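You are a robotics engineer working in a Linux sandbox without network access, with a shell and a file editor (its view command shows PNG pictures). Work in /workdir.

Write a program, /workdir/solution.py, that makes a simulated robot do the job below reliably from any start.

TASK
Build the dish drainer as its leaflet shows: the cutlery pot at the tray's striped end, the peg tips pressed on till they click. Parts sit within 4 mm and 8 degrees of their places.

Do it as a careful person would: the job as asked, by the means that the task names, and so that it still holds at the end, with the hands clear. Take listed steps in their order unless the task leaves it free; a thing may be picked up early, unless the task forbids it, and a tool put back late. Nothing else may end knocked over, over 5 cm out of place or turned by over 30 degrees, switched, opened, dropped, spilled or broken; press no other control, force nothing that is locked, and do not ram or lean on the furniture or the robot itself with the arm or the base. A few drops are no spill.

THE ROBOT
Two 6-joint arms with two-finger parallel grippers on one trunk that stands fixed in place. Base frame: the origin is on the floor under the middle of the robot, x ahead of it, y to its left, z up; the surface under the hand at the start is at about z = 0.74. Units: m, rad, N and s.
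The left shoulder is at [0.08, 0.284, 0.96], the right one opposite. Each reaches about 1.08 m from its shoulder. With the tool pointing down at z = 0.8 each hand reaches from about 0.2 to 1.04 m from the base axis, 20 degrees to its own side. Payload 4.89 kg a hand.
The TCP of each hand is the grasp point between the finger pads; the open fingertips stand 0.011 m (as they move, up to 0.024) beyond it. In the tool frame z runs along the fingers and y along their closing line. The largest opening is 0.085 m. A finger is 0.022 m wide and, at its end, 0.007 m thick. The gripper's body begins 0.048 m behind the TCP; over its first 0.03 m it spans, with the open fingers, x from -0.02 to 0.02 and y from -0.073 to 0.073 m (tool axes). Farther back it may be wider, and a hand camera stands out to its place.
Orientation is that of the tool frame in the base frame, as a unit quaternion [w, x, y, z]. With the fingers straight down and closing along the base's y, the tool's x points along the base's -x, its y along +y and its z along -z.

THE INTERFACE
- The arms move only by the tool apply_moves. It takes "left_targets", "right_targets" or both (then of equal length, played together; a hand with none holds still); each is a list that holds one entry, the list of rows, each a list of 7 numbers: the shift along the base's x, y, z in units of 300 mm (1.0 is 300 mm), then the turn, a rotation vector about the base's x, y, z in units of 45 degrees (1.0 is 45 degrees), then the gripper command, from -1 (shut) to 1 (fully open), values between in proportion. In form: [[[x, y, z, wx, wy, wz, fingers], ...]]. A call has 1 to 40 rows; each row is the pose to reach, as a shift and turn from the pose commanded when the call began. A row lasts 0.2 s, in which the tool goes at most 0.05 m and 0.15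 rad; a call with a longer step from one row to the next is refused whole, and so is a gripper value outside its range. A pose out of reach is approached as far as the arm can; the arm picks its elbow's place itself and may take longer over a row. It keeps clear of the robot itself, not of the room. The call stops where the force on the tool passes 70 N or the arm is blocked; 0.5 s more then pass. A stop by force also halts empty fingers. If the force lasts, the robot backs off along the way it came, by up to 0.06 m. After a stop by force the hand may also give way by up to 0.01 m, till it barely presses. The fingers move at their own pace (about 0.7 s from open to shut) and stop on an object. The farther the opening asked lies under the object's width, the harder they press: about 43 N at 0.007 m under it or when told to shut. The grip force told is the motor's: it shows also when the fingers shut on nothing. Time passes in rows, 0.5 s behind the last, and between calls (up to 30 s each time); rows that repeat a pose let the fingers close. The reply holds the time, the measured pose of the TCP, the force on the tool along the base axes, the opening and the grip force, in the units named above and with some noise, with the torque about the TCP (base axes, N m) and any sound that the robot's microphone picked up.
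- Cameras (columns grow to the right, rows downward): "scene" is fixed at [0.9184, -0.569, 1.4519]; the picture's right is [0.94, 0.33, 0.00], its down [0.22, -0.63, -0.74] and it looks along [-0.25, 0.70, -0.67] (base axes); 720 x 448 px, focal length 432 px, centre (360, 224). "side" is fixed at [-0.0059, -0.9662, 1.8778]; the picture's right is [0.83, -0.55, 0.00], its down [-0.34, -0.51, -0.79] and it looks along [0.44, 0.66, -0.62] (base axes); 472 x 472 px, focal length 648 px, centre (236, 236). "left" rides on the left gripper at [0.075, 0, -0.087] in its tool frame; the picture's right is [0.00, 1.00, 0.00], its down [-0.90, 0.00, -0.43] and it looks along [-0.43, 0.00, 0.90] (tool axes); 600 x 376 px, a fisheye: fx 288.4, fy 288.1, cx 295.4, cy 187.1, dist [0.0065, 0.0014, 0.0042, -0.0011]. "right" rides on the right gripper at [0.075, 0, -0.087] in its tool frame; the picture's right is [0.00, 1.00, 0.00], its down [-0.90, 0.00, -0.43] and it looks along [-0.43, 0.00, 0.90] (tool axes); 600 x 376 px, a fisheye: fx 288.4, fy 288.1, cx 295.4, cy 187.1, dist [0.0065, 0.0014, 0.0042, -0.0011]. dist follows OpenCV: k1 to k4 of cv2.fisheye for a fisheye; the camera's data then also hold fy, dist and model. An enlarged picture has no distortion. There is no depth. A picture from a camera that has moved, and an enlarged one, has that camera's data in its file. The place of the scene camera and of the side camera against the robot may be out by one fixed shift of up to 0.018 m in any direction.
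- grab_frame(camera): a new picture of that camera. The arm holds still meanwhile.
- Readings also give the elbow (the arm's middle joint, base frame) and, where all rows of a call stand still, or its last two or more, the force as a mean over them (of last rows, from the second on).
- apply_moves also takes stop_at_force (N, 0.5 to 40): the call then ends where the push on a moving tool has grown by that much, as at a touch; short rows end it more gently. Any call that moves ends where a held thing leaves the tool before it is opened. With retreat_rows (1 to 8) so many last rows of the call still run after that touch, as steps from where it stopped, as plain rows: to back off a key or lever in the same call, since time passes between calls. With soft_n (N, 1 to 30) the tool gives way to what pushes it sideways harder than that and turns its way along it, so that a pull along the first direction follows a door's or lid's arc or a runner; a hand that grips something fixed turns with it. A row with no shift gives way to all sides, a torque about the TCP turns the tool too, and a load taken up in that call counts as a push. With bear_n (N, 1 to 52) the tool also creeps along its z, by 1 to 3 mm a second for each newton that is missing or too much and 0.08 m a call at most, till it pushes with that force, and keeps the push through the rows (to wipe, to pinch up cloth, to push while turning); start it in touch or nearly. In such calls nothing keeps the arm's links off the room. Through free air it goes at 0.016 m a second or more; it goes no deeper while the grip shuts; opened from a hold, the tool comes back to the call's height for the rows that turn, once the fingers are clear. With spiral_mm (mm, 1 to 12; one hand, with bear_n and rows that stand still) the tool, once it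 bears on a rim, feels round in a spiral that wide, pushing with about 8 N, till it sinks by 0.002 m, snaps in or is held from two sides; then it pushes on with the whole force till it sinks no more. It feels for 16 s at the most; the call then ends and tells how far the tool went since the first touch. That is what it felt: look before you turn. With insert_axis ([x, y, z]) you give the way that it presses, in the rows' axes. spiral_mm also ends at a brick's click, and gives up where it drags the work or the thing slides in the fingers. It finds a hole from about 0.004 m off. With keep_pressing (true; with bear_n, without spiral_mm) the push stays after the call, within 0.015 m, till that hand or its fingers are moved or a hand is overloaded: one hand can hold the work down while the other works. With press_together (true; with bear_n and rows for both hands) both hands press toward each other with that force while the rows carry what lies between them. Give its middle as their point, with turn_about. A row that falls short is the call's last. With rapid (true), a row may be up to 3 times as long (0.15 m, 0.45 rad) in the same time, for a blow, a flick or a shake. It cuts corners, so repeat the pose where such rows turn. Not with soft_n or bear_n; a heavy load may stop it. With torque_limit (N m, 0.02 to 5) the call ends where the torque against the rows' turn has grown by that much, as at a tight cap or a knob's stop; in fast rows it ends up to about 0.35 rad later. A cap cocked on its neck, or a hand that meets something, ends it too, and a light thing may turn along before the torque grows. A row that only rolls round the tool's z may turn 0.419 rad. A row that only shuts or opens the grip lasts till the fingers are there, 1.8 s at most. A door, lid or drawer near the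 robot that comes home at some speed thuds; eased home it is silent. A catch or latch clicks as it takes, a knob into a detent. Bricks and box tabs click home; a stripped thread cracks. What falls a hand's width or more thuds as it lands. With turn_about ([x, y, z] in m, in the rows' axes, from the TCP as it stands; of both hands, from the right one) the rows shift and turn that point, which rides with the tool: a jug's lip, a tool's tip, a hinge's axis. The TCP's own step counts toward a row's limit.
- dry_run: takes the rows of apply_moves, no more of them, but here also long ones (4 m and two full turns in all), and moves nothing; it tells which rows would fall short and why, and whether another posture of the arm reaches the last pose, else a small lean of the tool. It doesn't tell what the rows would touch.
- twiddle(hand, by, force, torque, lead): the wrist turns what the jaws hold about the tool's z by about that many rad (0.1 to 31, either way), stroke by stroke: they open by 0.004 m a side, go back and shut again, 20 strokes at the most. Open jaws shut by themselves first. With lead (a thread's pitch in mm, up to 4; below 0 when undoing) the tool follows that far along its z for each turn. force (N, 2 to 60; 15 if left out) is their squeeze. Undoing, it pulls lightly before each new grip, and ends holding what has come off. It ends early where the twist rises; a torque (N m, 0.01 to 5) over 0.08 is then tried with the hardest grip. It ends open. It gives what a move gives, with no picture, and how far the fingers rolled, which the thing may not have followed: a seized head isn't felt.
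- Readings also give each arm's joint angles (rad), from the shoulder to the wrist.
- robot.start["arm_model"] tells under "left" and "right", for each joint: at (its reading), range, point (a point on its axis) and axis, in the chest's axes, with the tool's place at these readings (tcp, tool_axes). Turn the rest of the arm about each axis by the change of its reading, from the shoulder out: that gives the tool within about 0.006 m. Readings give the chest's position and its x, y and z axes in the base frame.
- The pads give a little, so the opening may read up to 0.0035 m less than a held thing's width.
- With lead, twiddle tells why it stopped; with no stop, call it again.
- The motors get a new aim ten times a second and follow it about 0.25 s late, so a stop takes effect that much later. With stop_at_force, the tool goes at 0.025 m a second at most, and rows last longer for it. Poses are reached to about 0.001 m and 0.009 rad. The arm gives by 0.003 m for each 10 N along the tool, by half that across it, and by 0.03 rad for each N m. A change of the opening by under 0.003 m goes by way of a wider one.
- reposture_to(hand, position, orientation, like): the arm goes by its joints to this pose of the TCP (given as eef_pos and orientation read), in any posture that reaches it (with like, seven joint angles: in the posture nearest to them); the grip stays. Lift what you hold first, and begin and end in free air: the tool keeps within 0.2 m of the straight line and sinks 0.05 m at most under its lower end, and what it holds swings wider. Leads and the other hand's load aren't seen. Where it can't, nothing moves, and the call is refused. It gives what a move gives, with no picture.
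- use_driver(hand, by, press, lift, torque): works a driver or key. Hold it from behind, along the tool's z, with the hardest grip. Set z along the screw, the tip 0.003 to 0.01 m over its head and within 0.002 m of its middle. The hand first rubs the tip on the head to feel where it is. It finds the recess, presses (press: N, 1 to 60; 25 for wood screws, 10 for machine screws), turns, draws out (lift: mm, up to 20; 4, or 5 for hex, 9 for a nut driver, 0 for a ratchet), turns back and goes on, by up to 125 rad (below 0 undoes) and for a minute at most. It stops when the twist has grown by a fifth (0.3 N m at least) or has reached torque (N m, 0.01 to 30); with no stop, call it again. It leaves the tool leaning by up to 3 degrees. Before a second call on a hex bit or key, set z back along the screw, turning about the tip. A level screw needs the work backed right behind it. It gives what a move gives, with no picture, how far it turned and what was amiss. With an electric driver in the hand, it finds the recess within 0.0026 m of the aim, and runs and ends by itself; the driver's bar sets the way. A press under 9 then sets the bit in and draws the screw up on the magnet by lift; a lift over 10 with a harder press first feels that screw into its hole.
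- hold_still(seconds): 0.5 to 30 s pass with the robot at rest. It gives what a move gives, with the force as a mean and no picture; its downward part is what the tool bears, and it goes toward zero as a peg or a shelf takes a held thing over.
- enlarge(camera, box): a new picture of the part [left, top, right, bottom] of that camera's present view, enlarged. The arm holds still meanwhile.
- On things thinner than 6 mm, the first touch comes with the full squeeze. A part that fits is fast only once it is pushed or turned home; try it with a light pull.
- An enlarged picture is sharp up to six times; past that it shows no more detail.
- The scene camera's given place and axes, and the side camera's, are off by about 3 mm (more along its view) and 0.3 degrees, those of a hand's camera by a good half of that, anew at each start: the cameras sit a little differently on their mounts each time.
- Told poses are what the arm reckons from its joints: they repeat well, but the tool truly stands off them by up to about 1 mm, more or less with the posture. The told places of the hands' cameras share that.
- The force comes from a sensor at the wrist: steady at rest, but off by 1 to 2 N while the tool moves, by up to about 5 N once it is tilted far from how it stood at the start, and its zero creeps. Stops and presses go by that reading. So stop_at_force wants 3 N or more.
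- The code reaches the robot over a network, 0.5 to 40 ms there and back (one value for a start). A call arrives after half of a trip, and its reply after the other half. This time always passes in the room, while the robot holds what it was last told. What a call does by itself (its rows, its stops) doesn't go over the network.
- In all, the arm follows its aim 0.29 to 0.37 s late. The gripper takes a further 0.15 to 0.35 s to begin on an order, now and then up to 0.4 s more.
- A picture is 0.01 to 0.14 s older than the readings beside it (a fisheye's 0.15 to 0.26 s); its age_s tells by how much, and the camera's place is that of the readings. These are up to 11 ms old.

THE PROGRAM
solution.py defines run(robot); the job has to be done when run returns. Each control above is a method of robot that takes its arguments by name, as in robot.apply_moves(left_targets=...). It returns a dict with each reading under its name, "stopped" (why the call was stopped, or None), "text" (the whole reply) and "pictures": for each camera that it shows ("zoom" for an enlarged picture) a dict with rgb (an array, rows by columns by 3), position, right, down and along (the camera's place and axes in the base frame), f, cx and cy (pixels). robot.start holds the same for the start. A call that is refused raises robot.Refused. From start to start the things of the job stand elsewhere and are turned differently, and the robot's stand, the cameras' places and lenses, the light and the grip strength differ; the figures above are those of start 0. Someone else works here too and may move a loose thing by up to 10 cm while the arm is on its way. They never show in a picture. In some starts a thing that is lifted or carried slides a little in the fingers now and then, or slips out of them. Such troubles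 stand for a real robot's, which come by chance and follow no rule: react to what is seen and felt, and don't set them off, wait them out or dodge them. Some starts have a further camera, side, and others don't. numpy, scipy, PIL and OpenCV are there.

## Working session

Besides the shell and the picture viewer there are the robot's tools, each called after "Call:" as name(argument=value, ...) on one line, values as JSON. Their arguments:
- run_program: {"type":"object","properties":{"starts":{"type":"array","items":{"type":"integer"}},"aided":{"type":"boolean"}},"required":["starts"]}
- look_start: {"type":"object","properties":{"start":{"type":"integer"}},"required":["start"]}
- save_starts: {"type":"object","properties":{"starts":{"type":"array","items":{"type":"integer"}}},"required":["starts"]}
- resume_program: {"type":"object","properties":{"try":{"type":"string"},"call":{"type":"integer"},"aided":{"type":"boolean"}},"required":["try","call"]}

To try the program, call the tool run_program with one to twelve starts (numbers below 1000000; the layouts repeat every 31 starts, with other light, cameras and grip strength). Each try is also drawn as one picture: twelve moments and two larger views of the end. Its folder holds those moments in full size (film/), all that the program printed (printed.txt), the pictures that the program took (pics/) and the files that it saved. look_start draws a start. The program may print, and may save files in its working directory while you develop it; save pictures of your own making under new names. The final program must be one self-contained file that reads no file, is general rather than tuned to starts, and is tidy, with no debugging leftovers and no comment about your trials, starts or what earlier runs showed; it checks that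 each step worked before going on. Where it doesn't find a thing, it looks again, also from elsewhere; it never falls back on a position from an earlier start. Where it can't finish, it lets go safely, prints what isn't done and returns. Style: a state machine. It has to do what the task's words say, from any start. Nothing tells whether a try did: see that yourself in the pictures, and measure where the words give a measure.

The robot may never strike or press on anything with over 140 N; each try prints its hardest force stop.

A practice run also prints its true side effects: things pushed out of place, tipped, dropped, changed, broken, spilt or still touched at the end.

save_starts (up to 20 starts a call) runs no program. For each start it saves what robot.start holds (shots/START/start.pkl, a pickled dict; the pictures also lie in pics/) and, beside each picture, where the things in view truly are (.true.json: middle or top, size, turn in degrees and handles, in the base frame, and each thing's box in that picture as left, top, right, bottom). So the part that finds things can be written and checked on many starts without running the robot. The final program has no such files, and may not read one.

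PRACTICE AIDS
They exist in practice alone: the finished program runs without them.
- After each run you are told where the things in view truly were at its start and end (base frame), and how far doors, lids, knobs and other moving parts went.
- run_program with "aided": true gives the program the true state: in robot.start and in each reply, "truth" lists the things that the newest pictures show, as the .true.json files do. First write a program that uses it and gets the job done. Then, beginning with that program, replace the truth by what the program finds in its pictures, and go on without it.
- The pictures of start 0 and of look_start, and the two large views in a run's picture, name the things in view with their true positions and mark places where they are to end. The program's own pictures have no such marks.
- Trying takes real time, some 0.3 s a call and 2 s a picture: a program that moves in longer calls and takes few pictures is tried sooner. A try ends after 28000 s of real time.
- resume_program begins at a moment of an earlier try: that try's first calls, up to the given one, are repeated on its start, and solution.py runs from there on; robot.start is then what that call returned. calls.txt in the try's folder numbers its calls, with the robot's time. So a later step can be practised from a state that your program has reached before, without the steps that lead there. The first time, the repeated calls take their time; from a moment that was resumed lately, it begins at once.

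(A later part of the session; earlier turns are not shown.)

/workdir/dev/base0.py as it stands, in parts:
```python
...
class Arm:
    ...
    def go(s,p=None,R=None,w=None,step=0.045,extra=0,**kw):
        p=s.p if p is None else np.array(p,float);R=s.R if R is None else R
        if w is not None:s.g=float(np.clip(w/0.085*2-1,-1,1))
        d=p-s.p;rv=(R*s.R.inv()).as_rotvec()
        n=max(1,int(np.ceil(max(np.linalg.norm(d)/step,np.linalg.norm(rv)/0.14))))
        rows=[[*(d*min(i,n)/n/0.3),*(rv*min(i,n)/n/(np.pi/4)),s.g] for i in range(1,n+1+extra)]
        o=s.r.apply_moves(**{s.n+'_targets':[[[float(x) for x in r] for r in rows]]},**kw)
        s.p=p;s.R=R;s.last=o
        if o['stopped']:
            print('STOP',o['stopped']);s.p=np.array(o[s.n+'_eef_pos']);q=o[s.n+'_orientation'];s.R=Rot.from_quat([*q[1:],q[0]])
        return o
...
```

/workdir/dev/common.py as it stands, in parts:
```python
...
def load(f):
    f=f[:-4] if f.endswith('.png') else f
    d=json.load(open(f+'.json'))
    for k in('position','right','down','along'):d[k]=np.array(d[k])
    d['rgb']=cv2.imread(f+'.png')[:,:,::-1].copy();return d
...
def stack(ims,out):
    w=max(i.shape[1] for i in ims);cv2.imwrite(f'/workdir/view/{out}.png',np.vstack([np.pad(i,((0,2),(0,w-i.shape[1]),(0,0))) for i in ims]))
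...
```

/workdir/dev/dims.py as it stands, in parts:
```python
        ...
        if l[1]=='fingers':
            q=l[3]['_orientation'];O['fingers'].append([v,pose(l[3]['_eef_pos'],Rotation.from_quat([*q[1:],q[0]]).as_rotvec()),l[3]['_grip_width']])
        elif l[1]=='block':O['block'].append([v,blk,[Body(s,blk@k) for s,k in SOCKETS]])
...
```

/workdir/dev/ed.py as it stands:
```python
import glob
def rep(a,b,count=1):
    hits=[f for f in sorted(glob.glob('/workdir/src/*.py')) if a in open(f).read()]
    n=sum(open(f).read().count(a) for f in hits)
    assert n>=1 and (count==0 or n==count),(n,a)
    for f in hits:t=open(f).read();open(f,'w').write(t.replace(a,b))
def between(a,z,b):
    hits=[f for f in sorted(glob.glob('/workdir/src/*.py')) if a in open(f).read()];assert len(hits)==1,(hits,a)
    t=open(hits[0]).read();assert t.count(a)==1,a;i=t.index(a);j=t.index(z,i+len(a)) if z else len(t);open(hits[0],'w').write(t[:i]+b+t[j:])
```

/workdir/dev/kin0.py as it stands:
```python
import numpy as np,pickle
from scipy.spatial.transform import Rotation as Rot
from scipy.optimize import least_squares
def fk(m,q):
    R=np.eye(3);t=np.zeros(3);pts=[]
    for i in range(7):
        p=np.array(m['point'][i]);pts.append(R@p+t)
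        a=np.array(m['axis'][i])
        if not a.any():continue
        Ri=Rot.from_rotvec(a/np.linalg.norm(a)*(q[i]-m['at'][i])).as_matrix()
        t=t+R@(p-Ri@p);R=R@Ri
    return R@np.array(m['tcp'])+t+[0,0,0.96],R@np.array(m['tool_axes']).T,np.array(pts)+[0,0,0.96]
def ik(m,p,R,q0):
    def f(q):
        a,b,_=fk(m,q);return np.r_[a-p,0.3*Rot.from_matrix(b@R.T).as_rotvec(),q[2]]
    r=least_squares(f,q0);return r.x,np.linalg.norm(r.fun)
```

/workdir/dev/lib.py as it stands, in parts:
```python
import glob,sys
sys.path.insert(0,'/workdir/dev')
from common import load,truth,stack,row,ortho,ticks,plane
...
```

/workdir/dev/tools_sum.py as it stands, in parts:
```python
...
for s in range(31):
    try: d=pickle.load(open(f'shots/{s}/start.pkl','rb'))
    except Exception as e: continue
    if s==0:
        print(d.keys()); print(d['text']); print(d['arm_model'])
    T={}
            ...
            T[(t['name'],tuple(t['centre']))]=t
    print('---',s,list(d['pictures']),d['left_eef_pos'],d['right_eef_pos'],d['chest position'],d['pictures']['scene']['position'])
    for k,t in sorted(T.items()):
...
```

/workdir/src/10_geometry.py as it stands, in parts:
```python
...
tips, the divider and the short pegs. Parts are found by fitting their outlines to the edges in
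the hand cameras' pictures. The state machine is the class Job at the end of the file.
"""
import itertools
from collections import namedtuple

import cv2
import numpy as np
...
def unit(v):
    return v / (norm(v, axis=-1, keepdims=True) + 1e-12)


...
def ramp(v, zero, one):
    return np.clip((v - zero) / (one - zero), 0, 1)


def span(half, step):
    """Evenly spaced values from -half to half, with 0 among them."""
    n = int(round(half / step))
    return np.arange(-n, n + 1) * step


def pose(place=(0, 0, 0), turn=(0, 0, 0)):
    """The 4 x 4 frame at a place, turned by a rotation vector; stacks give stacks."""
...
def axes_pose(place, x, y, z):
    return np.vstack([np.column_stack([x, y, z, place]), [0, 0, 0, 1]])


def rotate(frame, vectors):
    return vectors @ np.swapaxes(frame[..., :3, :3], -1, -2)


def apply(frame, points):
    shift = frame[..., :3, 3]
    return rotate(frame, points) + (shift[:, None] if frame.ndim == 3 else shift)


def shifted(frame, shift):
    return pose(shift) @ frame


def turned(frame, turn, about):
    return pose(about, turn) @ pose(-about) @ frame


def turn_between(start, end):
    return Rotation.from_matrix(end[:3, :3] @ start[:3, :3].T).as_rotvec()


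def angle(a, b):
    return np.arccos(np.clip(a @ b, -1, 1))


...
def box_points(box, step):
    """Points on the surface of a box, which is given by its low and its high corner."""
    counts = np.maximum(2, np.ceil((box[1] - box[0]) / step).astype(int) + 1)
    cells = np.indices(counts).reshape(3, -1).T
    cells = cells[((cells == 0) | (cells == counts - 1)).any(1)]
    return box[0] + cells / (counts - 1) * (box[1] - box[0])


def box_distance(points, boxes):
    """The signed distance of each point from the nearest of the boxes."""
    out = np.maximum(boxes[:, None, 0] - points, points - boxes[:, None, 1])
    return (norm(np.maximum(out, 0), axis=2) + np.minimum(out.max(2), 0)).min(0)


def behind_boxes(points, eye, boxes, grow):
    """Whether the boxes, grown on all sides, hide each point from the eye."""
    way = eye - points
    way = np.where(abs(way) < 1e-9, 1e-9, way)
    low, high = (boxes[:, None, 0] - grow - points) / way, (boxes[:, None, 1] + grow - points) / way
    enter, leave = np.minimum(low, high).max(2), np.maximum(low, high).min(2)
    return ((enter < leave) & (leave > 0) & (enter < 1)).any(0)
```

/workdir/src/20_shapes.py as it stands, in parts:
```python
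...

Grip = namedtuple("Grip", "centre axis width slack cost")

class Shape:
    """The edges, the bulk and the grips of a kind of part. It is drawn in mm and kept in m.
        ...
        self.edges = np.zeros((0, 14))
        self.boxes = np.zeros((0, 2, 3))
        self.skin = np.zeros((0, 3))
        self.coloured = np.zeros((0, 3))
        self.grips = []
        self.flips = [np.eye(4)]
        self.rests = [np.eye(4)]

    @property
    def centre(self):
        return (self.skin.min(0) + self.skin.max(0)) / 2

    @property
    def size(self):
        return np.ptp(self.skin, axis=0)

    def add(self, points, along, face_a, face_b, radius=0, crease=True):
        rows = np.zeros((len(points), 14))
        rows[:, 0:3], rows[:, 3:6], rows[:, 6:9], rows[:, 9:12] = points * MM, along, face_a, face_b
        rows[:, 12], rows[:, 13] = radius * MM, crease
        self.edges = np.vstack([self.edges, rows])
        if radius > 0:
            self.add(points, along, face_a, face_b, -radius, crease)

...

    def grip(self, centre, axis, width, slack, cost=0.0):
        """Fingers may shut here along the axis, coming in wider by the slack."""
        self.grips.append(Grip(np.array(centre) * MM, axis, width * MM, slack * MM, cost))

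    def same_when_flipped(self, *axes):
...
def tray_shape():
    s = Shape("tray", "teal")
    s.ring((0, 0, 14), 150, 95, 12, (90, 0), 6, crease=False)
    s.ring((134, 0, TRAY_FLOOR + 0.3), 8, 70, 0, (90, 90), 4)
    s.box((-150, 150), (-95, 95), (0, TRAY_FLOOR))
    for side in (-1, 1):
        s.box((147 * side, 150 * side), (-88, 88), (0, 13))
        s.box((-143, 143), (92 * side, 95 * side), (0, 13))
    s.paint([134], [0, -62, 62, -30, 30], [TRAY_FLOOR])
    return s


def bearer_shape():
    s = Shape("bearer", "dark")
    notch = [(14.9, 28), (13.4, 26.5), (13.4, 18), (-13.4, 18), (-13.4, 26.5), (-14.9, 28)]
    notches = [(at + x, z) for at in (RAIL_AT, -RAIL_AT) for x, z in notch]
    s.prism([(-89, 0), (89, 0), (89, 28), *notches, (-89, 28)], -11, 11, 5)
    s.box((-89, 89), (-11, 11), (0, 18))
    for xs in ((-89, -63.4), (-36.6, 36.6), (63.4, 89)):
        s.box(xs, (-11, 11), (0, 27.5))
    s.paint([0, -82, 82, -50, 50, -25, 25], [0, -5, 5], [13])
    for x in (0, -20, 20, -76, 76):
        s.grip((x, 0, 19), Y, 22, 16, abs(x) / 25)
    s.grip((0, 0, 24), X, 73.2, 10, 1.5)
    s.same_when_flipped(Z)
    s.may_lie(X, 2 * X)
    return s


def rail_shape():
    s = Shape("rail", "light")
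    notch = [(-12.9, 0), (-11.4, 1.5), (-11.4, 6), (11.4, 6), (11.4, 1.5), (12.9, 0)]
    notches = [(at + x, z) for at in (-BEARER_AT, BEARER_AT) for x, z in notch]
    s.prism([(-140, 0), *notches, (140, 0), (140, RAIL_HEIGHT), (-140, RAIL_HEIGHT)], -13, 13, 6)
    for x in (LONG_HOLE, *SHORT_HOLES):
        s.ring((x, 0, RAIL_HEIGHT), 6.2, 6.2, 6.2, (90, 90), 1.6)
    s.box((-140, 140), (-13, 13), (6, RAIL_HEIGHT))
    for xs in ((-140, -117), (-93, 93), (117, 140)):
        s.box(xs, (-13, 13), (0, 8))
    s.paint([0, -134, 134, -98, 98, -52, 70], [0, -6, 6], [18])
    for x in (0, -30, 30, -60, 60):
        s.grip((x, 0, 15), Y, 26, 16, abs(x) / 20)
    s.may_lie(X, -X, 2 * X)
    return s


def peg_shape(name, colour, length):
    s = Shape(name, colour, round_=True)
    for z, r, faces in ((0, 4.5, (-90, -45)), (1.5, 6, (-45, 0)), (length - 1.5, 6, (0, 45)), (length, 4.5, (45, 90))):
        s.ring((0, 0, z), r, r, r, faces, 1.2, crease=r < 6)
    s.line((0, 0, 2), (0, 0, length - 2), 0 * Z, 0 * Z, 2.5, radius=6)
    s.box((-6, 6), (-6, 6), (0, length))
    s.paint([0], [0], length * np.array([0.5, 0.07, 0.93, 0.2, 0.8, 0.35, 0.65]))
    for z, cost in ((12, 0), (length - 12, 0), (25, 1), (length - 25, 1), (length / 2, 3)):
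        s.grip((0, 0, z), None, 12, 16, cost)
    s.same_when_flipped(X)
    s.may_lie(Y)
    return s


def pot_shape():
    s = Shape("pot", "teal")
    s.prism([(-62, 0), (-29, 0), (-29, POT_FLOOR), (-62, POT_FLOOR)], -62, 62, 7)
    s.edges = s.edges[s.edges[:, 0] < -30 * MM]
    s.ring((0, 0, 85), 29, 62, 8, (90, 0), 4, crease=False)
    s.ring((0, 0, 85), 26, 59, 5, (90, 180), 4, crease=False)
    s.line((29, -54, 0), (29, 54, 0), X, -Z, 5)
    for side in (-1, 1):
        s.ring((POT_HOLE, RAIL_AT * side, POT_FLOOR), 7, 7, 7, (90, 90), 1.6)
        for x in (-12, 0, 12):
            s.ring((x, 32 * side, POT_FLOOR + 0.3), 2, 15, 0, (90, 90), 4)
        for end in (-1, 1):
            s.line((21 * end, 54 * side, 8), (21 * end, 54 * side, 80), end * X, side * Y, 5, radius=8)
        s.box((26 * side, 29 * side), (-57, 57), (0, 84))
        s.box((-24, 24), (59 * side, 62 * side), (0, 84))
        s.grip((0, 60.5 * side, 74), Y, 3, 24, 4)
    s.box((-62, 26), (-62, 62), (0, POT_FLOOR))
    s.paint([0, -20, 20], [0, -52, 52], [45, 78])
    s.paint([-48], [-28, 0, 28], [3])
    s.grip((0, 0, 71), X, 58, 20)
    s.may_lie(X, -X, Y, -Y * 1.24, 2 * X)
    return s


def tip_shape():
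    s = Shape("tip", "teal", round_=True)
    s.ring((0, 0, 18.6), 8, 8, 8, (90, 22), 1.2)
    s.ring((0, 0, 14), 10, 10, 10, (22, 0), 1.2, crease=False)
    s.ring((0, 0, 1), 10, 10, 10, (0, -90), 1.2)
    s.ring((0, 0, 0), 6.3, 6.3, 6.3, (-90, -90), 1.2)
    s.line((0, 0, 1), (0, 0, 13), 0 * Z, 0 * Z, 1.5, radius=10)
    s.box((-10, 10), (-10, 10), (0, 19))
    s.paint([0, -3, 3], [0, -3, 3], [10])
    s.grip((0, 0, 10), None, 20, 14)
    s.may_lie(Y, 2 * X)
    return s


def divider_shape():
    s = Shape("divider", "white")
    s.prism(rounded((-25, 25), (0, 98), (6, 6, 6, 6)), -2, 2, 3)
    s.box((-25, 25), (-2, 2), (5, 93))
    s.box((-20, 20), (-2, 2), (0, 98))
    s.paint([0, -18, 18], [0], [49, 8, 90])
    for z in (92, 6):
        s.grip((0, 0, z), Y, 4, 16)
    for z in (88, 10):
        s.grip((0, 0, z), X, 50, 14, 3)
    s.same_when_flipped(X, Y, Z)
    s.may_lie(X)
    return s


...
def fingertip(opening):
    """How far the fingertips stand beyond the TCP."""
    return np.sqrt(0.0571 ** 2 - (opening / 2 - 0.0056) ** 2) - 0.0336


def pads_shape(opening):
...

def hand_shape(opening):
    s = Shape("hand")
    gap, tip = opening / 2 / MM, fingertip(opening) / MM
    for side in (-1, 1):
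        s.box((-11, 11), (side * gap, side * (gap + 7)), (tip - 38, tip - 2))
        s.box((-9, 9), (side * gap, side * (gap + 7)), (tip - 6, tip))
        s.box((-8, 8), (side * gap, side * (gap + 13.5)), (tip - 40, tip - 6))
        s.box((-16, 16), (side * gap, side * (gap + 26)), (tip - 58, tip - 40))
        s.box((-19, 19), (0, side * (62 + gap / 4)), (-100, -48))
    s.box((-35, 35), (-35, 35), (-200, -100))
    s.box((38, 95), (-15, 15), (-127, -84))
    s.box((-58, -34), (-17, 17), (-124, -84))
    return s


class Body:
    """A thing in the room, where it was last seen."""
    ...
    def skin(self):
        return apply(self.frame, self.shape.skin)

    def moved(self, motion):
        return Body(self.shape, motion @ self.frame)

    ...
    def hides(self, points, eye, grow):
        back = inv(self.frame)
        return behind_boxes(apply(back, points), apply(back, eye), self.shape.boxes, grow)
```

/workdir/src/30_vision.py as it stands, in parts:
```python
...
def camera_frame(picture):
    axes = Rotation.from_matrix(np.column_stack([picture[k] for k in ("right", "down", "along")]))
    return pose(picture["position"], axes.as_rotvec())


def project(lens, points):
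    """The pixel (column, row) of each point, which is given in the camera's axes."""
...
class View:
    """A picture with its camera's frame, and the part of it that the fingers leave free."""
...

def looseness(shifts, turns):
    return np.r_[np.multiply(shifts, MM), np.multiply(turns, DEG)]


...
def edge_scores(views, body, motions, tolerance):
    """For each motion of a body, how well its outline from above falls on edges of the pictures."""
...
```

```bash
cd /workdir && cat > src/40_arms.py <<'EOF'
# ------------------------------------------------------------------------------------ the arms

SHOULDER = np.array([0.06, 0.42, 0.96])
UPPER_ARM, FOREARM, WRIST_OFFSET, WRIST_LINK, TOOL_LENGTH = 0.425, 0.392, 0.134, 0.1, 0.242
FULL_STRETCH, ARM_RADIUS, WIDE_OPEN = 0.805, 0.075, 0.085


class Setback(Exception):
    """A step has not worked out."""


class Posture:
    """How an arm stands for a tool frame, or for each of a stack; the right mirrors the left."""

    def __init__(self, side, tools):
        mirror = np.array([1, side, 1])
        place, x, z = (tools[..., :3, i] * mirror for i in (3, 0, 2))
        wrist = place - TOOL_LENGTH * z - SHOULDER
        offset = WRIST_OFFSET / np.maximum(norm(wrist[..., :2], axis=-1), WRIST_OFFSET)
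        pan = np.arctan2(wrist[..., 1], wrist[..., 0]) + np.arcsin(offset)
        outward = np.stack([np.cos(pan), np.sin(pan), 0 * pan], -1)
        sideways = np.cross(Z, outward)
        link = unit(np.cross(z, sideways))
        end = wrist - WRIST_LINK * link + WRIST_OFFSET * sideways
        self.stretch = norm(end, axis=-1)
        bend = np.arccos(np.clip((self.stretch ** 2 - UPPER_ARM ** 2 - FOREARM ** 2) / (2 * UPPER_ARM * FOREARM), -1, 1))
        lean = (np.arctan2(dot(end, outward), end[..., 2])
                - np.arctan2(FOREARM * np.sin(bend), UPPER_ARM + FOREARM * np.cos(bend)))
        pitch = lean + bend + np.arctan2(link[..., 2], dot(link, outward))
        elbow = UPPER_ARM * (np.sin(lean)[..., None] * outward + np.cos(lean)[..., None] * Z)
        self.roll = np.arctan2(dot(np.cross(link, x), z), -dot(link, x))
        self.outward = outward * mirror
        self.leftmost = (side * (np.stack([elbow, end, wrist])[..., 1] + SHOULDER[1])).max(0) + ARM_RADIUS
        self.possible = ((self.stretch < FULL_STRETCH) & (self.stretch > 0.2) & (abs(self.roll) < 2.9)
                         & (abs(dot(z, sideways)) < 0.88) & (pitch > 0.8) & (pitch < 3.6) & (z[..., 2] < -0.45))


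def downward(place, pitch=0.0):
    """A tool frame with the fingers down, or pitched ahead, and the camera on the robot's side."""
    return pose(place, (np.pi - pitch) * Y)


def in_steps(frames, step):
    """The way from the first frame through the others, in steps of limited shift and turn."""
    way = []
    for start, end in zip(frames, frames[1:]):
        shift, turn = end[:3, 3] - start[:3, 3], turn_between(start, end)
        n = int(max(norm(shift), 0.32 * norm(turn)) / step) + 1
        way += [shifted(turned(start, turn * k / n, start[:3, 3]), shift * k / n) for k in range(1, n + 1)]
    return np.array(way)


class Hand:
    """An arm with its gripper and camera, and the part that it holds."""

    def __init__(self, robot, name, side):
        self.robot, self.name, self.side = robot, name, side
        self.opening = WIDE_OPEN
        self.load = self.hold = None
        self.note(robot.start)
        self.lens = robot.grab_frame(camera=name)["pictures"][name]
        self.mount = inv(self.tool) @ camera_frame(self.lens)

    def note(self, reply):
        w, x, y, z = reply[self.name + "_orientation"]
        self.tool = pose(reply[self.name + "_eef_pos"], Rotation.from_quat([x, y, z, w]).as_rotvec())
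        self.width = reply[self.name + "_grip_width"]
        self.force = np.array(reply[self.name + "_ft_force"])
        self.reply = reply
        if self.load:
            self.load.frame = self.tool @ self.hold

    @property
    def shape(self):
        return hand_shape(round(max(self.width, self.opening), 3))

    def posture(self, tools):
        return Posture(self.side, tools)

    def play(self, tools, **options):
        """Go through the tool frames, a row for each. Tell whether the last one was reached."""
        for first in range(0, len(tools), 22):
            rows = [np.r_[(tool - self.tool)[:3, 3] / 0.3, turn_between(self.tool, tool) / (45 * DEG),
                          2 * self.opening / WIDE_OPEN - 1].tolist() for tool in tools[first:first + 22]]
            self.note(self.robot.apply_moves(**{self.name + "_targets": [rows]}, **options))
            if self.reply["stopped"]:
                return False
        return True

    def follow(self, *tools, step=0.044):
        if not self.play([*in_steps([self.tool, *tools], step), *[tools[-1]] * 3]):
            raise Setback("the %s arm was stopped: %s" % (self.name, self.reply["stopped"]))

    def feel_to(self, tool, force, step=4 * MM):
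        """Go slowly to a tool frame. Tell whether nothing pushed back with this force on the way."""
        return self.play(in_steps([self.tool, tool], step), stop_at_force=force)

    def press_down(self, force, rows, **options):
        self.play([self.tool] * rows, bear_n=force, insert_axis=[0, 0, -1], **options)

    def open_to(self, opening):
        self.opening, self.load = min(opening, WIDE_OPEN), None
        self.play([self.tool] * 4)

    def sweep(self, goal):
        """Tool frames from here to the goal, in which the wrist rolls the way its range allows."""
        start = self.tool
        tilt = unit(np.cross(start[:3, 2], goal[:3, 2])) * angle(start[:3, 2], goal[:3, 2])
        shift, (first, last) = (goal - start)[:3, 3], self.posture(np.array([start, goal])).roll
        turn = max(abs(last - first), norm(turn_between(start, goal)))
        share = np.linspace(0, 1, int(max(norm(shift) / 0.036, turn / 0.11)) + 2)
        frames = pose(start[:3, 3] + np.outer(share, shift), np.outer(share, tilt)) @ shifted(start, -start[:3, 3])
        excess = self.posture(frames).roll - (first + share * (last - first))
        return frames @ pose(turn=np.outer(self.side * excess, Z))

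    def pixels(self, tool, points):
        return np.column_stack(project(self.lens, apply(inv(tool @ self.mount), points)))

    def sees(self, tool, points):
        """Which of the points the camera would see from a tool frame, past the fingers and the load."""
        pixels, size = self.pixels(tool, points), np.array(self.lens["rgb"].shape[1::-1])
        local, eye = apply(inv(tool), points), self.mount[:3, 3]
        seen = (abs(pixels - size / 2) < size / 2 - 12).all(1)
        seen &= ~behind_boxes(local, eye, self.shape.boxes[:FINGER_BOXES], 1 * MM)
        if self.load:
            seen &= ~Body(self.load.shape, self.hold).hides(local, eye, 0)
        return seen

    def picture(self, points=None):
        """The whole picture, or the part of it round the points, enlarged."""
        if points is None:
            return self.robot.grab_frame(camera=self.name)["pictures"][self.name]
        size = np.array(self.lens["rgb"].shape[1::-1])
        pixels = np.clip(self.pixels(self.tool, points), 0, size)
        side = int(np.clip(np.ptp(pixels, axis=0).max() + 40, 110, size[1]))
        corner = np.clip((pixels.min(0) + pixels.max(0) - side) / 2, 0, size - side).astype(int)
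        return self.robot.enlarge(camera=self.name, box=np.r_[corner, corner + side].tolist())["pictures"]["zoom"]

    def view(self, points=None):
        fingers = [apply(self.tool, box_points(box, 12 * MM)) for box in self.shape.boxes[:FINGER_BOXES]]
        return View(self.picture(points), self.tool @ self.mount, fingers)

    def calibrate(self):
        """Learn from the finger pads in its picture how the camera truly sits on the hand."""
        corrections, eye = [], pose(self.mount[:3, 3])
        for opening in (0.04, 0.06, WIDE_OPEN):
            self.open_to(opening)
            pads = Body(pads_shape((opening + self.width) / 2), np.eye(4))
            views = [View(self.picture(apply(self.tool, pads.skin)), self.mount)]
            starts = pose([(x, y, 0) for x in span(3 * MM, 1.5 * MM) for y in span(3 * MM, 1.5 * MM)])
            found = best_fit(views, [pads], starts, looseness((5, 5, 5), (0.2, 0.2, 0.2)), axes=eye,
                             reaches=(2 * MM, 1 * MM, 0.7 * MM))
            if found.share > 0.65:
                corrections.append(np.r_[found.motion[:3, 3], turn_between(np.eye(4), found.motion)])
        if corrections:
            self.mount = inv(pose(*np.mean(corrections, 0).reshape(2, 3))) @ self.mount
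        return bool(corrections)
EOF
cat > src/50_room.py <<'EOF'
# ------------------------------------------------------------------------- the room and the plans

Plan = namedtuple("Plan", "cost hand grip pick symmetry goal")
STANDOFF, PINCH, EASY_REACH = 50 * MM, 8 * MM, 0.84


def gap(shape, frame, cloud, enough=0.03):
    """How far a shape in this frame stays from a cloud of points, up to a distance that is enough."""
    local = apply(inv(frame), cloud)
    local = local[(abs(local - shape.centre) < shape.size / 2 + enough).all(1)]
    return min(enough, box_distance(local, shape.boxes).min()) if len(local) else enough


def closing_lines(part, grip):
    """The directions, all about level, along which the fingers can shut on a grip of a part."""
    if grip.axis is None:
        spine = part.frame[:3, 2]
        level = unit(np.cross(spine, Z if abs(spine[2]) < 0.98 else X))
        lines = Rotation.from_rotvec(np.outer(np.arange(24) * 15 * DEG, spine)).apply(level)
        return lines[abs(lines[:, 2]) < 0.2]
    line = rotate(part.frame, grip.axis)
    return [line, -line] if abs(line[2]) < 0.72 else []


class Room:
    """The table, the wall at its left end and the things on it."""

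    def __init__(self):
        self.level, self.wall, self.front = 0.74, 0.52, None
        self.bodies = []

    def all(self, shape):
        return [body for body in self.bodies if body.shape is shape]

    def cloud(self, *ignored):
        return np.vstack([np.zeros((0, 3)), *(body.skin for body in self.bodies if body not in ignored)])

    def hand_gap(self, shape, tool, cloud):
        """The room that a hand has at a tool frame and on its way there along the fingers."""
        wall = self.wall - apply(tool, shape.skin)[:, 1].max()
        return min(wall, *(gap(shape, tool @ pose(-back * Z), cloud, 0.01) for back in (0, 0.02, STANDOFF)))

    def reachable(self, hand, shape, tools, lift):
        """Whether a hand gets to each of the tool frames, back from it and up from it."""
        fine = apply(tools, shape.corners)[..., 2].min(1) > self.level + 1 * MM
        for nearby in (tools, tools @ pose(-STANDOFF * Z), shifted(tools, lift * Z)):
            posture = hand.posture(nearby)
            fine &= posture.possible & (posture.leftmost < self.wall)
        return fine

    def picks(self, part, grip, rough):
        """Tool frames for a grip of a part, and their costs. Rough ones also meet its faces askew."""
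        tilts = np.array(list(itertools.product((0, -15, 15, -25, 25, -32, 32) if rough else (0,),
                                                (0, -10, 10, -20, 20, -30, 30, -38, 38, -45, 45, -52, 52)))) * DEG
        leans = (pose(turn=np.outer(tilts[:, 0], X)) @ pose(turn=np.outer(tilts[:, 1], Y))
                 @ pose((PINCH - fingertip(grip.width)) * Z))
        tools = np.zeros((0, 4, 4))
        for line in closing_lines(part, grip):
            down = unit(line * line[2] - Z)
            upright = axes_pose(apply(part.frame, grip.centre), np.cross(line, down), line, down)
            tools = np.concatenate([tools, upright @ leans])
        fingertips = np.vstack([hand_shape(width).corners for width in (grip.width, grip.opening)])
        lowest = apply(tools, fingertips[fingertips[:, 2] > 0])[..., 2].min(1)
        tools[:, 2, 3] += np.maximum(0, self.level + 2 * MM - lowest)
        return tools, np.resize(grip.cost + abs(tilts) @ (20, 6), len(tools))

    def plan(self, hands, part, goals, rough=False, lift=0.03, riders=()):
        """The cheapest way for one of the hands to take a part to one of the goal frames, if any."""
        around_pick, around_goal = self.cloud(part), self.cloud(part, *riders)
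        ends = list(itertools.product(goals, part.shape.symmetries))
        motions = np.array([goal @ inv(part.frame @ symmetry) for goal, symmetry in ends])
        best = None
        for (rank, hand), grip in itertools.product(enumerate(hands), part.shape.grips):
            if best and best.cost < 3 * rank + grip.cost + 0.5:
                continue
            shape = hand_shape(grip.opening)
            picks, costs = self.picks(part, grip, rough)
            fine = np.flatnonzero(self.reachable(hand, shape, picks, 0.03))
            for i in fine[np.argsort(costs[fine])]:
                cost = 3 * rank + costs[i] + 0.15 * abs(hand.posture(picks[i]).roll)
                if best and best.cost < cost + 0.1:
                    continue
                cost += crowding(self.hand_gap(shape, picks[i], around_pick))
                if cost == np.inf or gap(shape, picks[i], part.skin) < 0:
                    continue
                places = motions @ picks[i]
                totals = cost + 0.15 * abs(hand.posture(places).roll) + 3 * np.arccos(np.clip(-places[:, 2, 2], -1, 1))
                totals[~self.reachable(hand, shape, places, lift)] = np.inf
                for k in np.argsort(totals):
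                    limit = best.cost if best else np.inf
                    if totals[k] < limit:
                        total = totals[k] + crowding(self.hand_gap(shape, places[k], around_goal))
                        if total < limit:
                            best = Plan(total, hand, grip, picks[i], ends[k][1], ends[k][0])
        return best

    def route(self, hand, goal):
        """The lowest free way for a hand and its load: up, across and down to the goal."""
        cloud, start, sweep = self.cloud(hand.load), hand.tool, hand.sweep(goal)
        moving = [Body(hand.shape, np.eye(4))] + ([Body(hand.load.shape, hand.hold)] if hand.load else [])
        corners = np.vstack([apply(body.frame, body.shape.corners) for body in moving])

        def room_at(tool):
            return min(apply(tool, corners)[:, 2].min() - self.level,
                       *(gap(body.shape, tool @ body.frame, cloud) for body in moving))

        def drawn_in(tools):
            tools = tools.copy()
            from_ends = np.minimum(*(norm(tools[:, :3, 3] - end[:3, 3], axis=1) for end in (start, goal)))
            for _ in range(3):
                posture = hand.posture(tools)
                leftmost = np.maximum(posture.leftmost, apply(tools, corners)[..., 1].max(1))
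                tools[:, 1, 3] -= np.maximum(0, leftmost + 0.02 - self.wall) * ramp(from_ends, 0.01, 0.12)
                tools[:, :3, 3] -= posture.outward * np.maximum(0, posture.stretch - FULL_STRETCH)[:, None]
            return tools

        at_start, at_goal = (min(room_at(end), 5 * MM) - 2 * MM for end in (start, goal))
        for level in sweep[:, 2, 3].min() + np.arange(0, 0.4, 0.015):
            across = sweep.copy()
            across[:, 2, 3] = np.maximum(across[:, 2, 3], level)
            up, across, down = (drawn_in(leg) for leg in (in_steps([start, across[0]], 0.03), across,
                                                          in_steps([across[-1], across[-1], goal], 0.03)))
            if (all(room_at(tool) > 0.02 for tool in in_steps([across[0], *across], 0.022))
                    and all(room_at(tool) > at_start for tool in up) and all(room_at(tool) > at_goal for tool in down)):
                return [*up, *across, *down]
        raise Setback("the %s hand has no free way" % hand.name)

    def viewpoint(self, hand, tool, points):
        """The free tool frame near this one, and not under it, that shows most of the points."""
        offsets = np.array(list(itertools.product(span(0.08, 0.02), span(0.08, 0.02), np.arange(0, 0.13, 0.015))))
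        tools, cloud = shifted(tool, offsets), self.cloud(hand.load)
        posture = hand.posture(tools)
        merit = np.array([hand.sees(frame, points).mean() for frame in tools]) - norm(offsets * (2, 2, 1), axis=1)
        for i in np.argsort(-merit):
            if (posture.possible[i] and posture.leftmost[i] < self.wall and gap(hand.shape, tools[i], cloud) > 8 * MM
                    and not (hand.load and gap(hand.load.shape, tools[i] @ hand.hold, cloud) < 8 * MM)):
                return tools[i]
        return tool

    def free_spots(self, part, hand, count):
        """Places on the table, handy for a hand, where a part can lie turned any way."""
        cloud, radius = self.cloud(part)[::3, :2], norm(part.shape.size) / 2
        spots = np.array([(x, y, self.level) for x in np.arange(self.front + 0.08, 0.9, 0.02)
                          for y in np.arange(-0.26, self.wall - 0.19, 0.02)])
        space = np.array([norm(cloud - spot[:2], axis=1).min() for spot in spots]) - radius
        far = np.maximum(0, norm((spots - SHOULDER * (1, hand.side, 1))[:, :2], axis=1) - 0.75)
        return spots[np.argsort(far - 3 * np.minimum(space, 0.06))[:count]]

    def tray_shift(self, assembly, places):
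        """The free shift of the tray that best brings each hand's places within its easy reach."""
        tray, cloud = assembly[0], self.cloud(*assembly)
        shifts = np.array([(x, y, 0) for x in np.arange(-0.36, 0.041, 0.02) for y in span(0.2, 0.01)])
        costs = 0.15 * norm(shifts, axis=1) + 0.015 * (norm(shifts, axis=1) > MM)
        for hand, points in places.items():
            reach = norm((points + shifts[:, None] - SHOULDER * (1, hand.side, 1))[..., :2], axis=2)
            costs += np.maximum(0, reach.max(1) - EASY_REACH)
        corners, now = apply(tray.frame, TRAY.corners), gap(TRAY, tray.frame, cloud) - 1 * MM
        for shift in shifts[np.argsort(costs)]:
            if norm(shift) < MM:
                break
            way = in_steps([tray.frame, shifted(tray.frame, shift)], 0.015)
            if (corners[:, 0].min() + shift[0] > self.front + 0.01 and gap(TRAY, way[-1], cloud) > min(now, 0.028)
                    and all(gap(TRAY, frame, cloud) > min(now, 0.015) for frame in way)):
                return shift
        return None


def crowding(room):
    """The cost of having only so much room round the hand."""
    return np.inf if room < 2 * MM else 4 * ramp(room, 9 * MM, 2 * MM) ** 2
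EOF
cat > /tmp/e.py <<'EOF'
import sys;sys.path.insert(0,'/workdir/dev')
from ed import *
rep("import itertools\nfrom collections import namedtuple\n","import itertools\nfrom collections import namedtuple\nfrom functools import cached_property, lru_cache\n")
rep('"centre axis width slack cost"','"centre axis width opening cost"')
rep('''    def grip(self, centre, axis, width, slack, cost=0.0):
        """Fingers may shut here along the axis, coming in wider by the slack."""
        self.grips.append(Grip(np.array(centre) * MM, axis, width * MM, slack * MM, cost))
''','''    def grip(self, centre, axis, width, cost=0.0):
        """Fingers may shut here along the axis; on a round part, along any line across it."""
        self.grips.append(Grip(np.array(centre) * MM, axis, width * MM, min(width + 13, 85) * MM, cost))
''')
rep("Y, 22, 16, abs(x) / 25)","Y, 22, abs(x) / 25)");rep("X, 73.2, 10, 1.5)","X, 73.2, 1.5)");rep("Y, 26, 16, abs","Y, 26, abs");rep("None, 12, 16, cost","None, 12, cost")
rep("        s.grip((0, 60.5 * side, 74), Y, 3, 24, 4)\n","")
rep("    s.grip((0, 0, 71), X, 58, 20)\n","    s.grip((0, 0, 71), X, 58)\n    for side in (-1, 1):\n        s.grip((0, 60.5 * side, 74), Y, 3, 5)\n")
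rep("None, 20, 14)","None, 20)");rep("Y, 4, 16)","Y, 4)");rep("X, 50, 14, 3)","X, 50, 3)")
rep('''        s.box((-143, 143), (92 * side, 95 * side), (0, 13))
''','''        s.box((-143, 143), (92 * side, 95 * side), (0, 13))
        s.grip((148.5 * side, 0, 15), X, 3)
        s.grip((0, 93.5 * side, 15), Y, 3)
''')
rep('''    @property
    def centre(self):
        return (self.skin.min(0) + self.skin.max(0)) / 2

    @property
    def size(self):
        return np.ptp(self.skin, axis=0)
''','''    @cached_property
    def centre(self):
        return (self.skin.min(0) + self.skin.max(0)) / 2

    @cached_property
    def size(self):
        return np.ptp(self.skin, axis=0)

    @cached_property
    def corners(self):
        return np.vstack([box_points(box, 1.0) for box in self.boxes])

    @cached_property
    def symmetries(self):
        spins = pose(turn=np.outer(np.arange(24 if self.round else 1) * 15 * DEG, Z))
        return [flip @ spin for flip in self.flips for spin in spins]
''')
rep("def hand_shape(opening):\n",'FINGER_BOXES = 10\n\n\n@lru_cache(None)\ndef hand_shape(opening):\n    """The gripper in the tool frame: the fingers with their links, then the wrist and the camera."""\n')
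rep('''def looseness(''','''def best_fit(views, bodies, starts, loose, others=(), **options):
    """The best of the fits that begin with each of several motions."""
    others = [other for other in others if other not in bodies]
    best = Fit(np.eye(4), 0.0, 0)
    for start in starts:
        found = fit(views, [body.moved(start) for body in bodies], loose, others, **options)
        if found.share > best.share:
            best = found._replace(motion=found.motion @ start)
    return best


def looseness(''')
EOF
python /tmp/e.py; cat > /tmp/t2.py <<'EOF'
import sys,time;sys.path.insert(0,'/workdir/dev')
from lib import *
from kin0 import fk
st=pickle.load(open('shots/0/start.pkl','rb'));rng=np.random.default_rng(0)
for h,side in(('left',1),('right',-1)):
  for k in range(3):
    q=np.array([0,.6,0,1.3,2,1.57,0])+rng.uniform(-1,1,7)*[.6,.3,0,.5,.5,.6,2.8]
    p,R,pts=fk(st['arm_model'][h],q);T=np.eye(4);T[:3,:3]=R;T[:3,3]=p;P=Posture(side,T)
    print(h,q[6].round(3),P.roll.round(3),P.stretch.round(3),np.sqrt(.425**2+.392**2+2*.425*.392*np.cos(q[3])).round(3),P.possible)
def mkview(st,h):
    q=st[h+'_orientation'];tool=pose(st[h+'_eef_pos'],Rotation.from_quat([*q[1:],q[0]]).as_rotvec());p=st['pictures'][h]
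    return View(p,camera_frame(p),[apply(tool,box_points(b,0.008)) for b in hand_shape(0.085).boxes[:10]])
def table_edge(views,middle,along,across):
    e=Shape('edge');e.line(-300*along,300*along,Z,Z,5);e.box((-1,1),(-1,1),(-3,-1))
    places=middle+np.outer(span(0.17,2*MM),across);s=edge_scores(views,Body(e,np.eye(4)),pose(places),2*MM);b=s.argmax()
    return places[b]@across,s[b],s[abs(np.arange(len(s))-b)>8].max()
W={}
for s in range(31):
    st=pickle.load(open(f'shots/{s}/start.pkl','rb'));V=[mkview(st,h) for h in('left','right')]
    a=table_edge(V[:1],np.array([0.78,0.64,0.74]),X,Y);sc=st['pictures']['scene'];S=[View(sc,camera_frame(sc))];b=table_edge(V+S,np.array([0.38,0.1,0.74]),Y,X)
    c=np.array([(1.02+x,0.1+y,t) for x in span(.13,.008) for y in span(.2,.008) for t in span(12*DEG,1.5*DEG)]);M=pose(np.c_[c[:,:2],c[:,0]*0+.74],np.outer(c[:,2],Z))
    e=edge_scores(V+S,Body(LEAFLET,np.eye(4)),M,6*MM);W[s]=(a[0],b[0],M[e.argmax()])
    print(s,np.array(a),np.array(b),c[e.argmax()],e.max().round(2),st['left_eef_pos'][1:],st['right_eef_pos'][2])
pickle.dump(W,open('dev/walls.pkl','wb'))
EOF
python /tmp/t2.py
```

```text
left 0.597 0.597 0.75 0.75 False
left -2.612 -2.612 0.565 0.565 True
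left -2.641 -2.641 0.64 0.64 True
right 2.693 2.693 0.621 0.621 True
right 0.142 0.142 0.677 0.677 True
right -0.998 -0.998 0.529 0.529 True
0 [0.69 0.56 0.24] [0.38 0.58 0.04] [ 1.    0.16 -0.08] 0.52 [0.3797, 0.9795] 1.0803
1 [0.64 0.39 0.26] [0.4  0.14 0.09] [ 1.04 -0.08 -0.08] 0.29 [0.3047, 1.0251] 1.0675
2 [0.59 0.59 0.14] [0.33 0.62 0.16] [0.97 0.04 0.1 ] 0.53 [0.3011, 1.0321] 1.0546
3 [0.59 0.49 0.23] [0.44 0.56 0.27] [ 1.06  0.05 -0.03] 0.61 [0.1772, 1.0602] 1.0051
4 [0.64 0.54 0.15] [0.29 0.33 0.05] [0.89 0.2  0.  ] 0.56 [0.3599, 0.9823] 1.0767
5 [0.6  0.51 0.12] [0.43 0.14 0.07] [ 1.08  0.01 -0.03] 0.53 [0.1903, 0.9782] 1.0384
6 [0.59 0.5  0.18] [0.23 0.64 0.08] [0.89 0.04 0.21] 0.25 [0.2195, 1.0144] 1.0452
7 [0.6  0.49 0.09] [0.45 0.18 0.09] [ 1.07  0.12 -0.05] 0.61 [0.3409, 0.9847] 1.0781
8 [0.64 0.46 0.13] [0.22 0.14 0.09] [ 0.96  0.15 -0.03] 0.56 [0.2915, 1.0348] 1.0003
9 [0.64 0.49 0.29] [0.43 0.45 0.17] [ 1.05  0.14 -0.03] 0.55 [0.2336, 1.0669] 1.054
10 [0.59 0.44 0.18] [0.43 0.58 0.06] [1.06 0.11 0.08] 0.62 [0.1816, 1.0281] 1.0134
11 [0.69 0.43 0.16] [0.33 0.42 0.05] [ 0.94  0.12 -0.05] 0.57 [0.4327, 0.987] 1.0397
12 [0.6  0.62 0.21] [0.39 0.51 0.02] [1.01 0.07 0.  ] 0.54 [0.2345, 1.0053] 1.0231
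13 [0.6  0.52 0.14] [0.36 0.22 0.21] [ 0.92 -0.05  0.1 ] 0.56 [0.2452, 1.0309] 1.058
14 [0.6  0.47 0.13] [0.43 0.56 0.13] [1.05 0.09 0.08] 0.61 [0.1998, 0.9837] 1.0274
15 [0.6  0.57 0.24] [0.34 0.19 0.06] [0.96 0.01 0.03] 0.57 [0.2253, 1.0397] 1.0308
16 [0.69 0.58 0.17] [0.34 0.37 0.1 ] [0.97 0.25 0.1 ] 0.54 [0.3034, 1.0414] 1.0392
17 [0.59 0.57 0.18] [0.43 0.44 0.02] [1.07 0.05 0.  ] 0.66 [0.1821, 1.0294] 1.0241
18 [0.7  0.56 0.14] [0.38 0.53 0.03] [ 1.02  0.15 -0.08] 0.69 [0.3293, 0.9815] 1.0093
19 [0.64 0.54 0.17] [0.39 0.37 0.1 ] [ 1.    0.17 -0.03] 0.63 [0.3552, 1.0314] 1.0669
20 [0.6  0.5  0.18] [0.25 0.24 0.11] [0.92 0.12 0.  ] 0.35 [0.201, 1.0503] 1.011
21 [0.6  0.59 0.18] [0.34 0.25 0.2 ] [ 0.95 -0.04  0.1 ] 0.62 [0.258, 1.0188] 1.026
22 [0.6  0.56 0.28] [0.33 0.23 0.12] [ 0.96  0.   -0.1 ] 0.59 [0.1731, 1.0018] 1.0666
23 [0.6  0.52 0.21] [0.23 0.29 0.09] [ 0.89  0.09 -0.05] 0.27 [0.2565, 1.024] 0.9907
24 [0.64 0.49 0.24] [0.28 0.54 0.15] [0.9  0.06 0.13] 0.52 [0.3583, 1.0093] 0.9775
25 [0.6  0.48 0.15] [0.48 0.58 0.07] [ 1.11 -0.03  0.03] 0.58 [0.2936, 1.0665] 1.0193
26 [0.6  0.56 0.21] [0.38 0.39 0.03] [1.01 0.13 0.05] 0.52 [0.2547, 1.0558] 0.9971
27 [0.6  0.61 0.11] [0.43 0.68 0.07] [1.04 0.04 0.05] 0.57 [0.178, 1.0392] 1.0002
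28 [0.65 0.52 0.16] [0.22 0.15 0.11] [ 0.89  0.12 -0.18] 0.24 [0.304, 1.0679] 1.0594
29 [0.6  0.61 0.15] [0.25 0.41 0.31] [ 0.91 -0.03  0.  ] 0.44 [0.1569, 1.0068] 1.0457
30 [0.6  0.38 0.15] [0.35 0.21 0.12] [ 0.94  0.11 -0.05] 0.55 [0.1953, 1.0112] 0.9899
```

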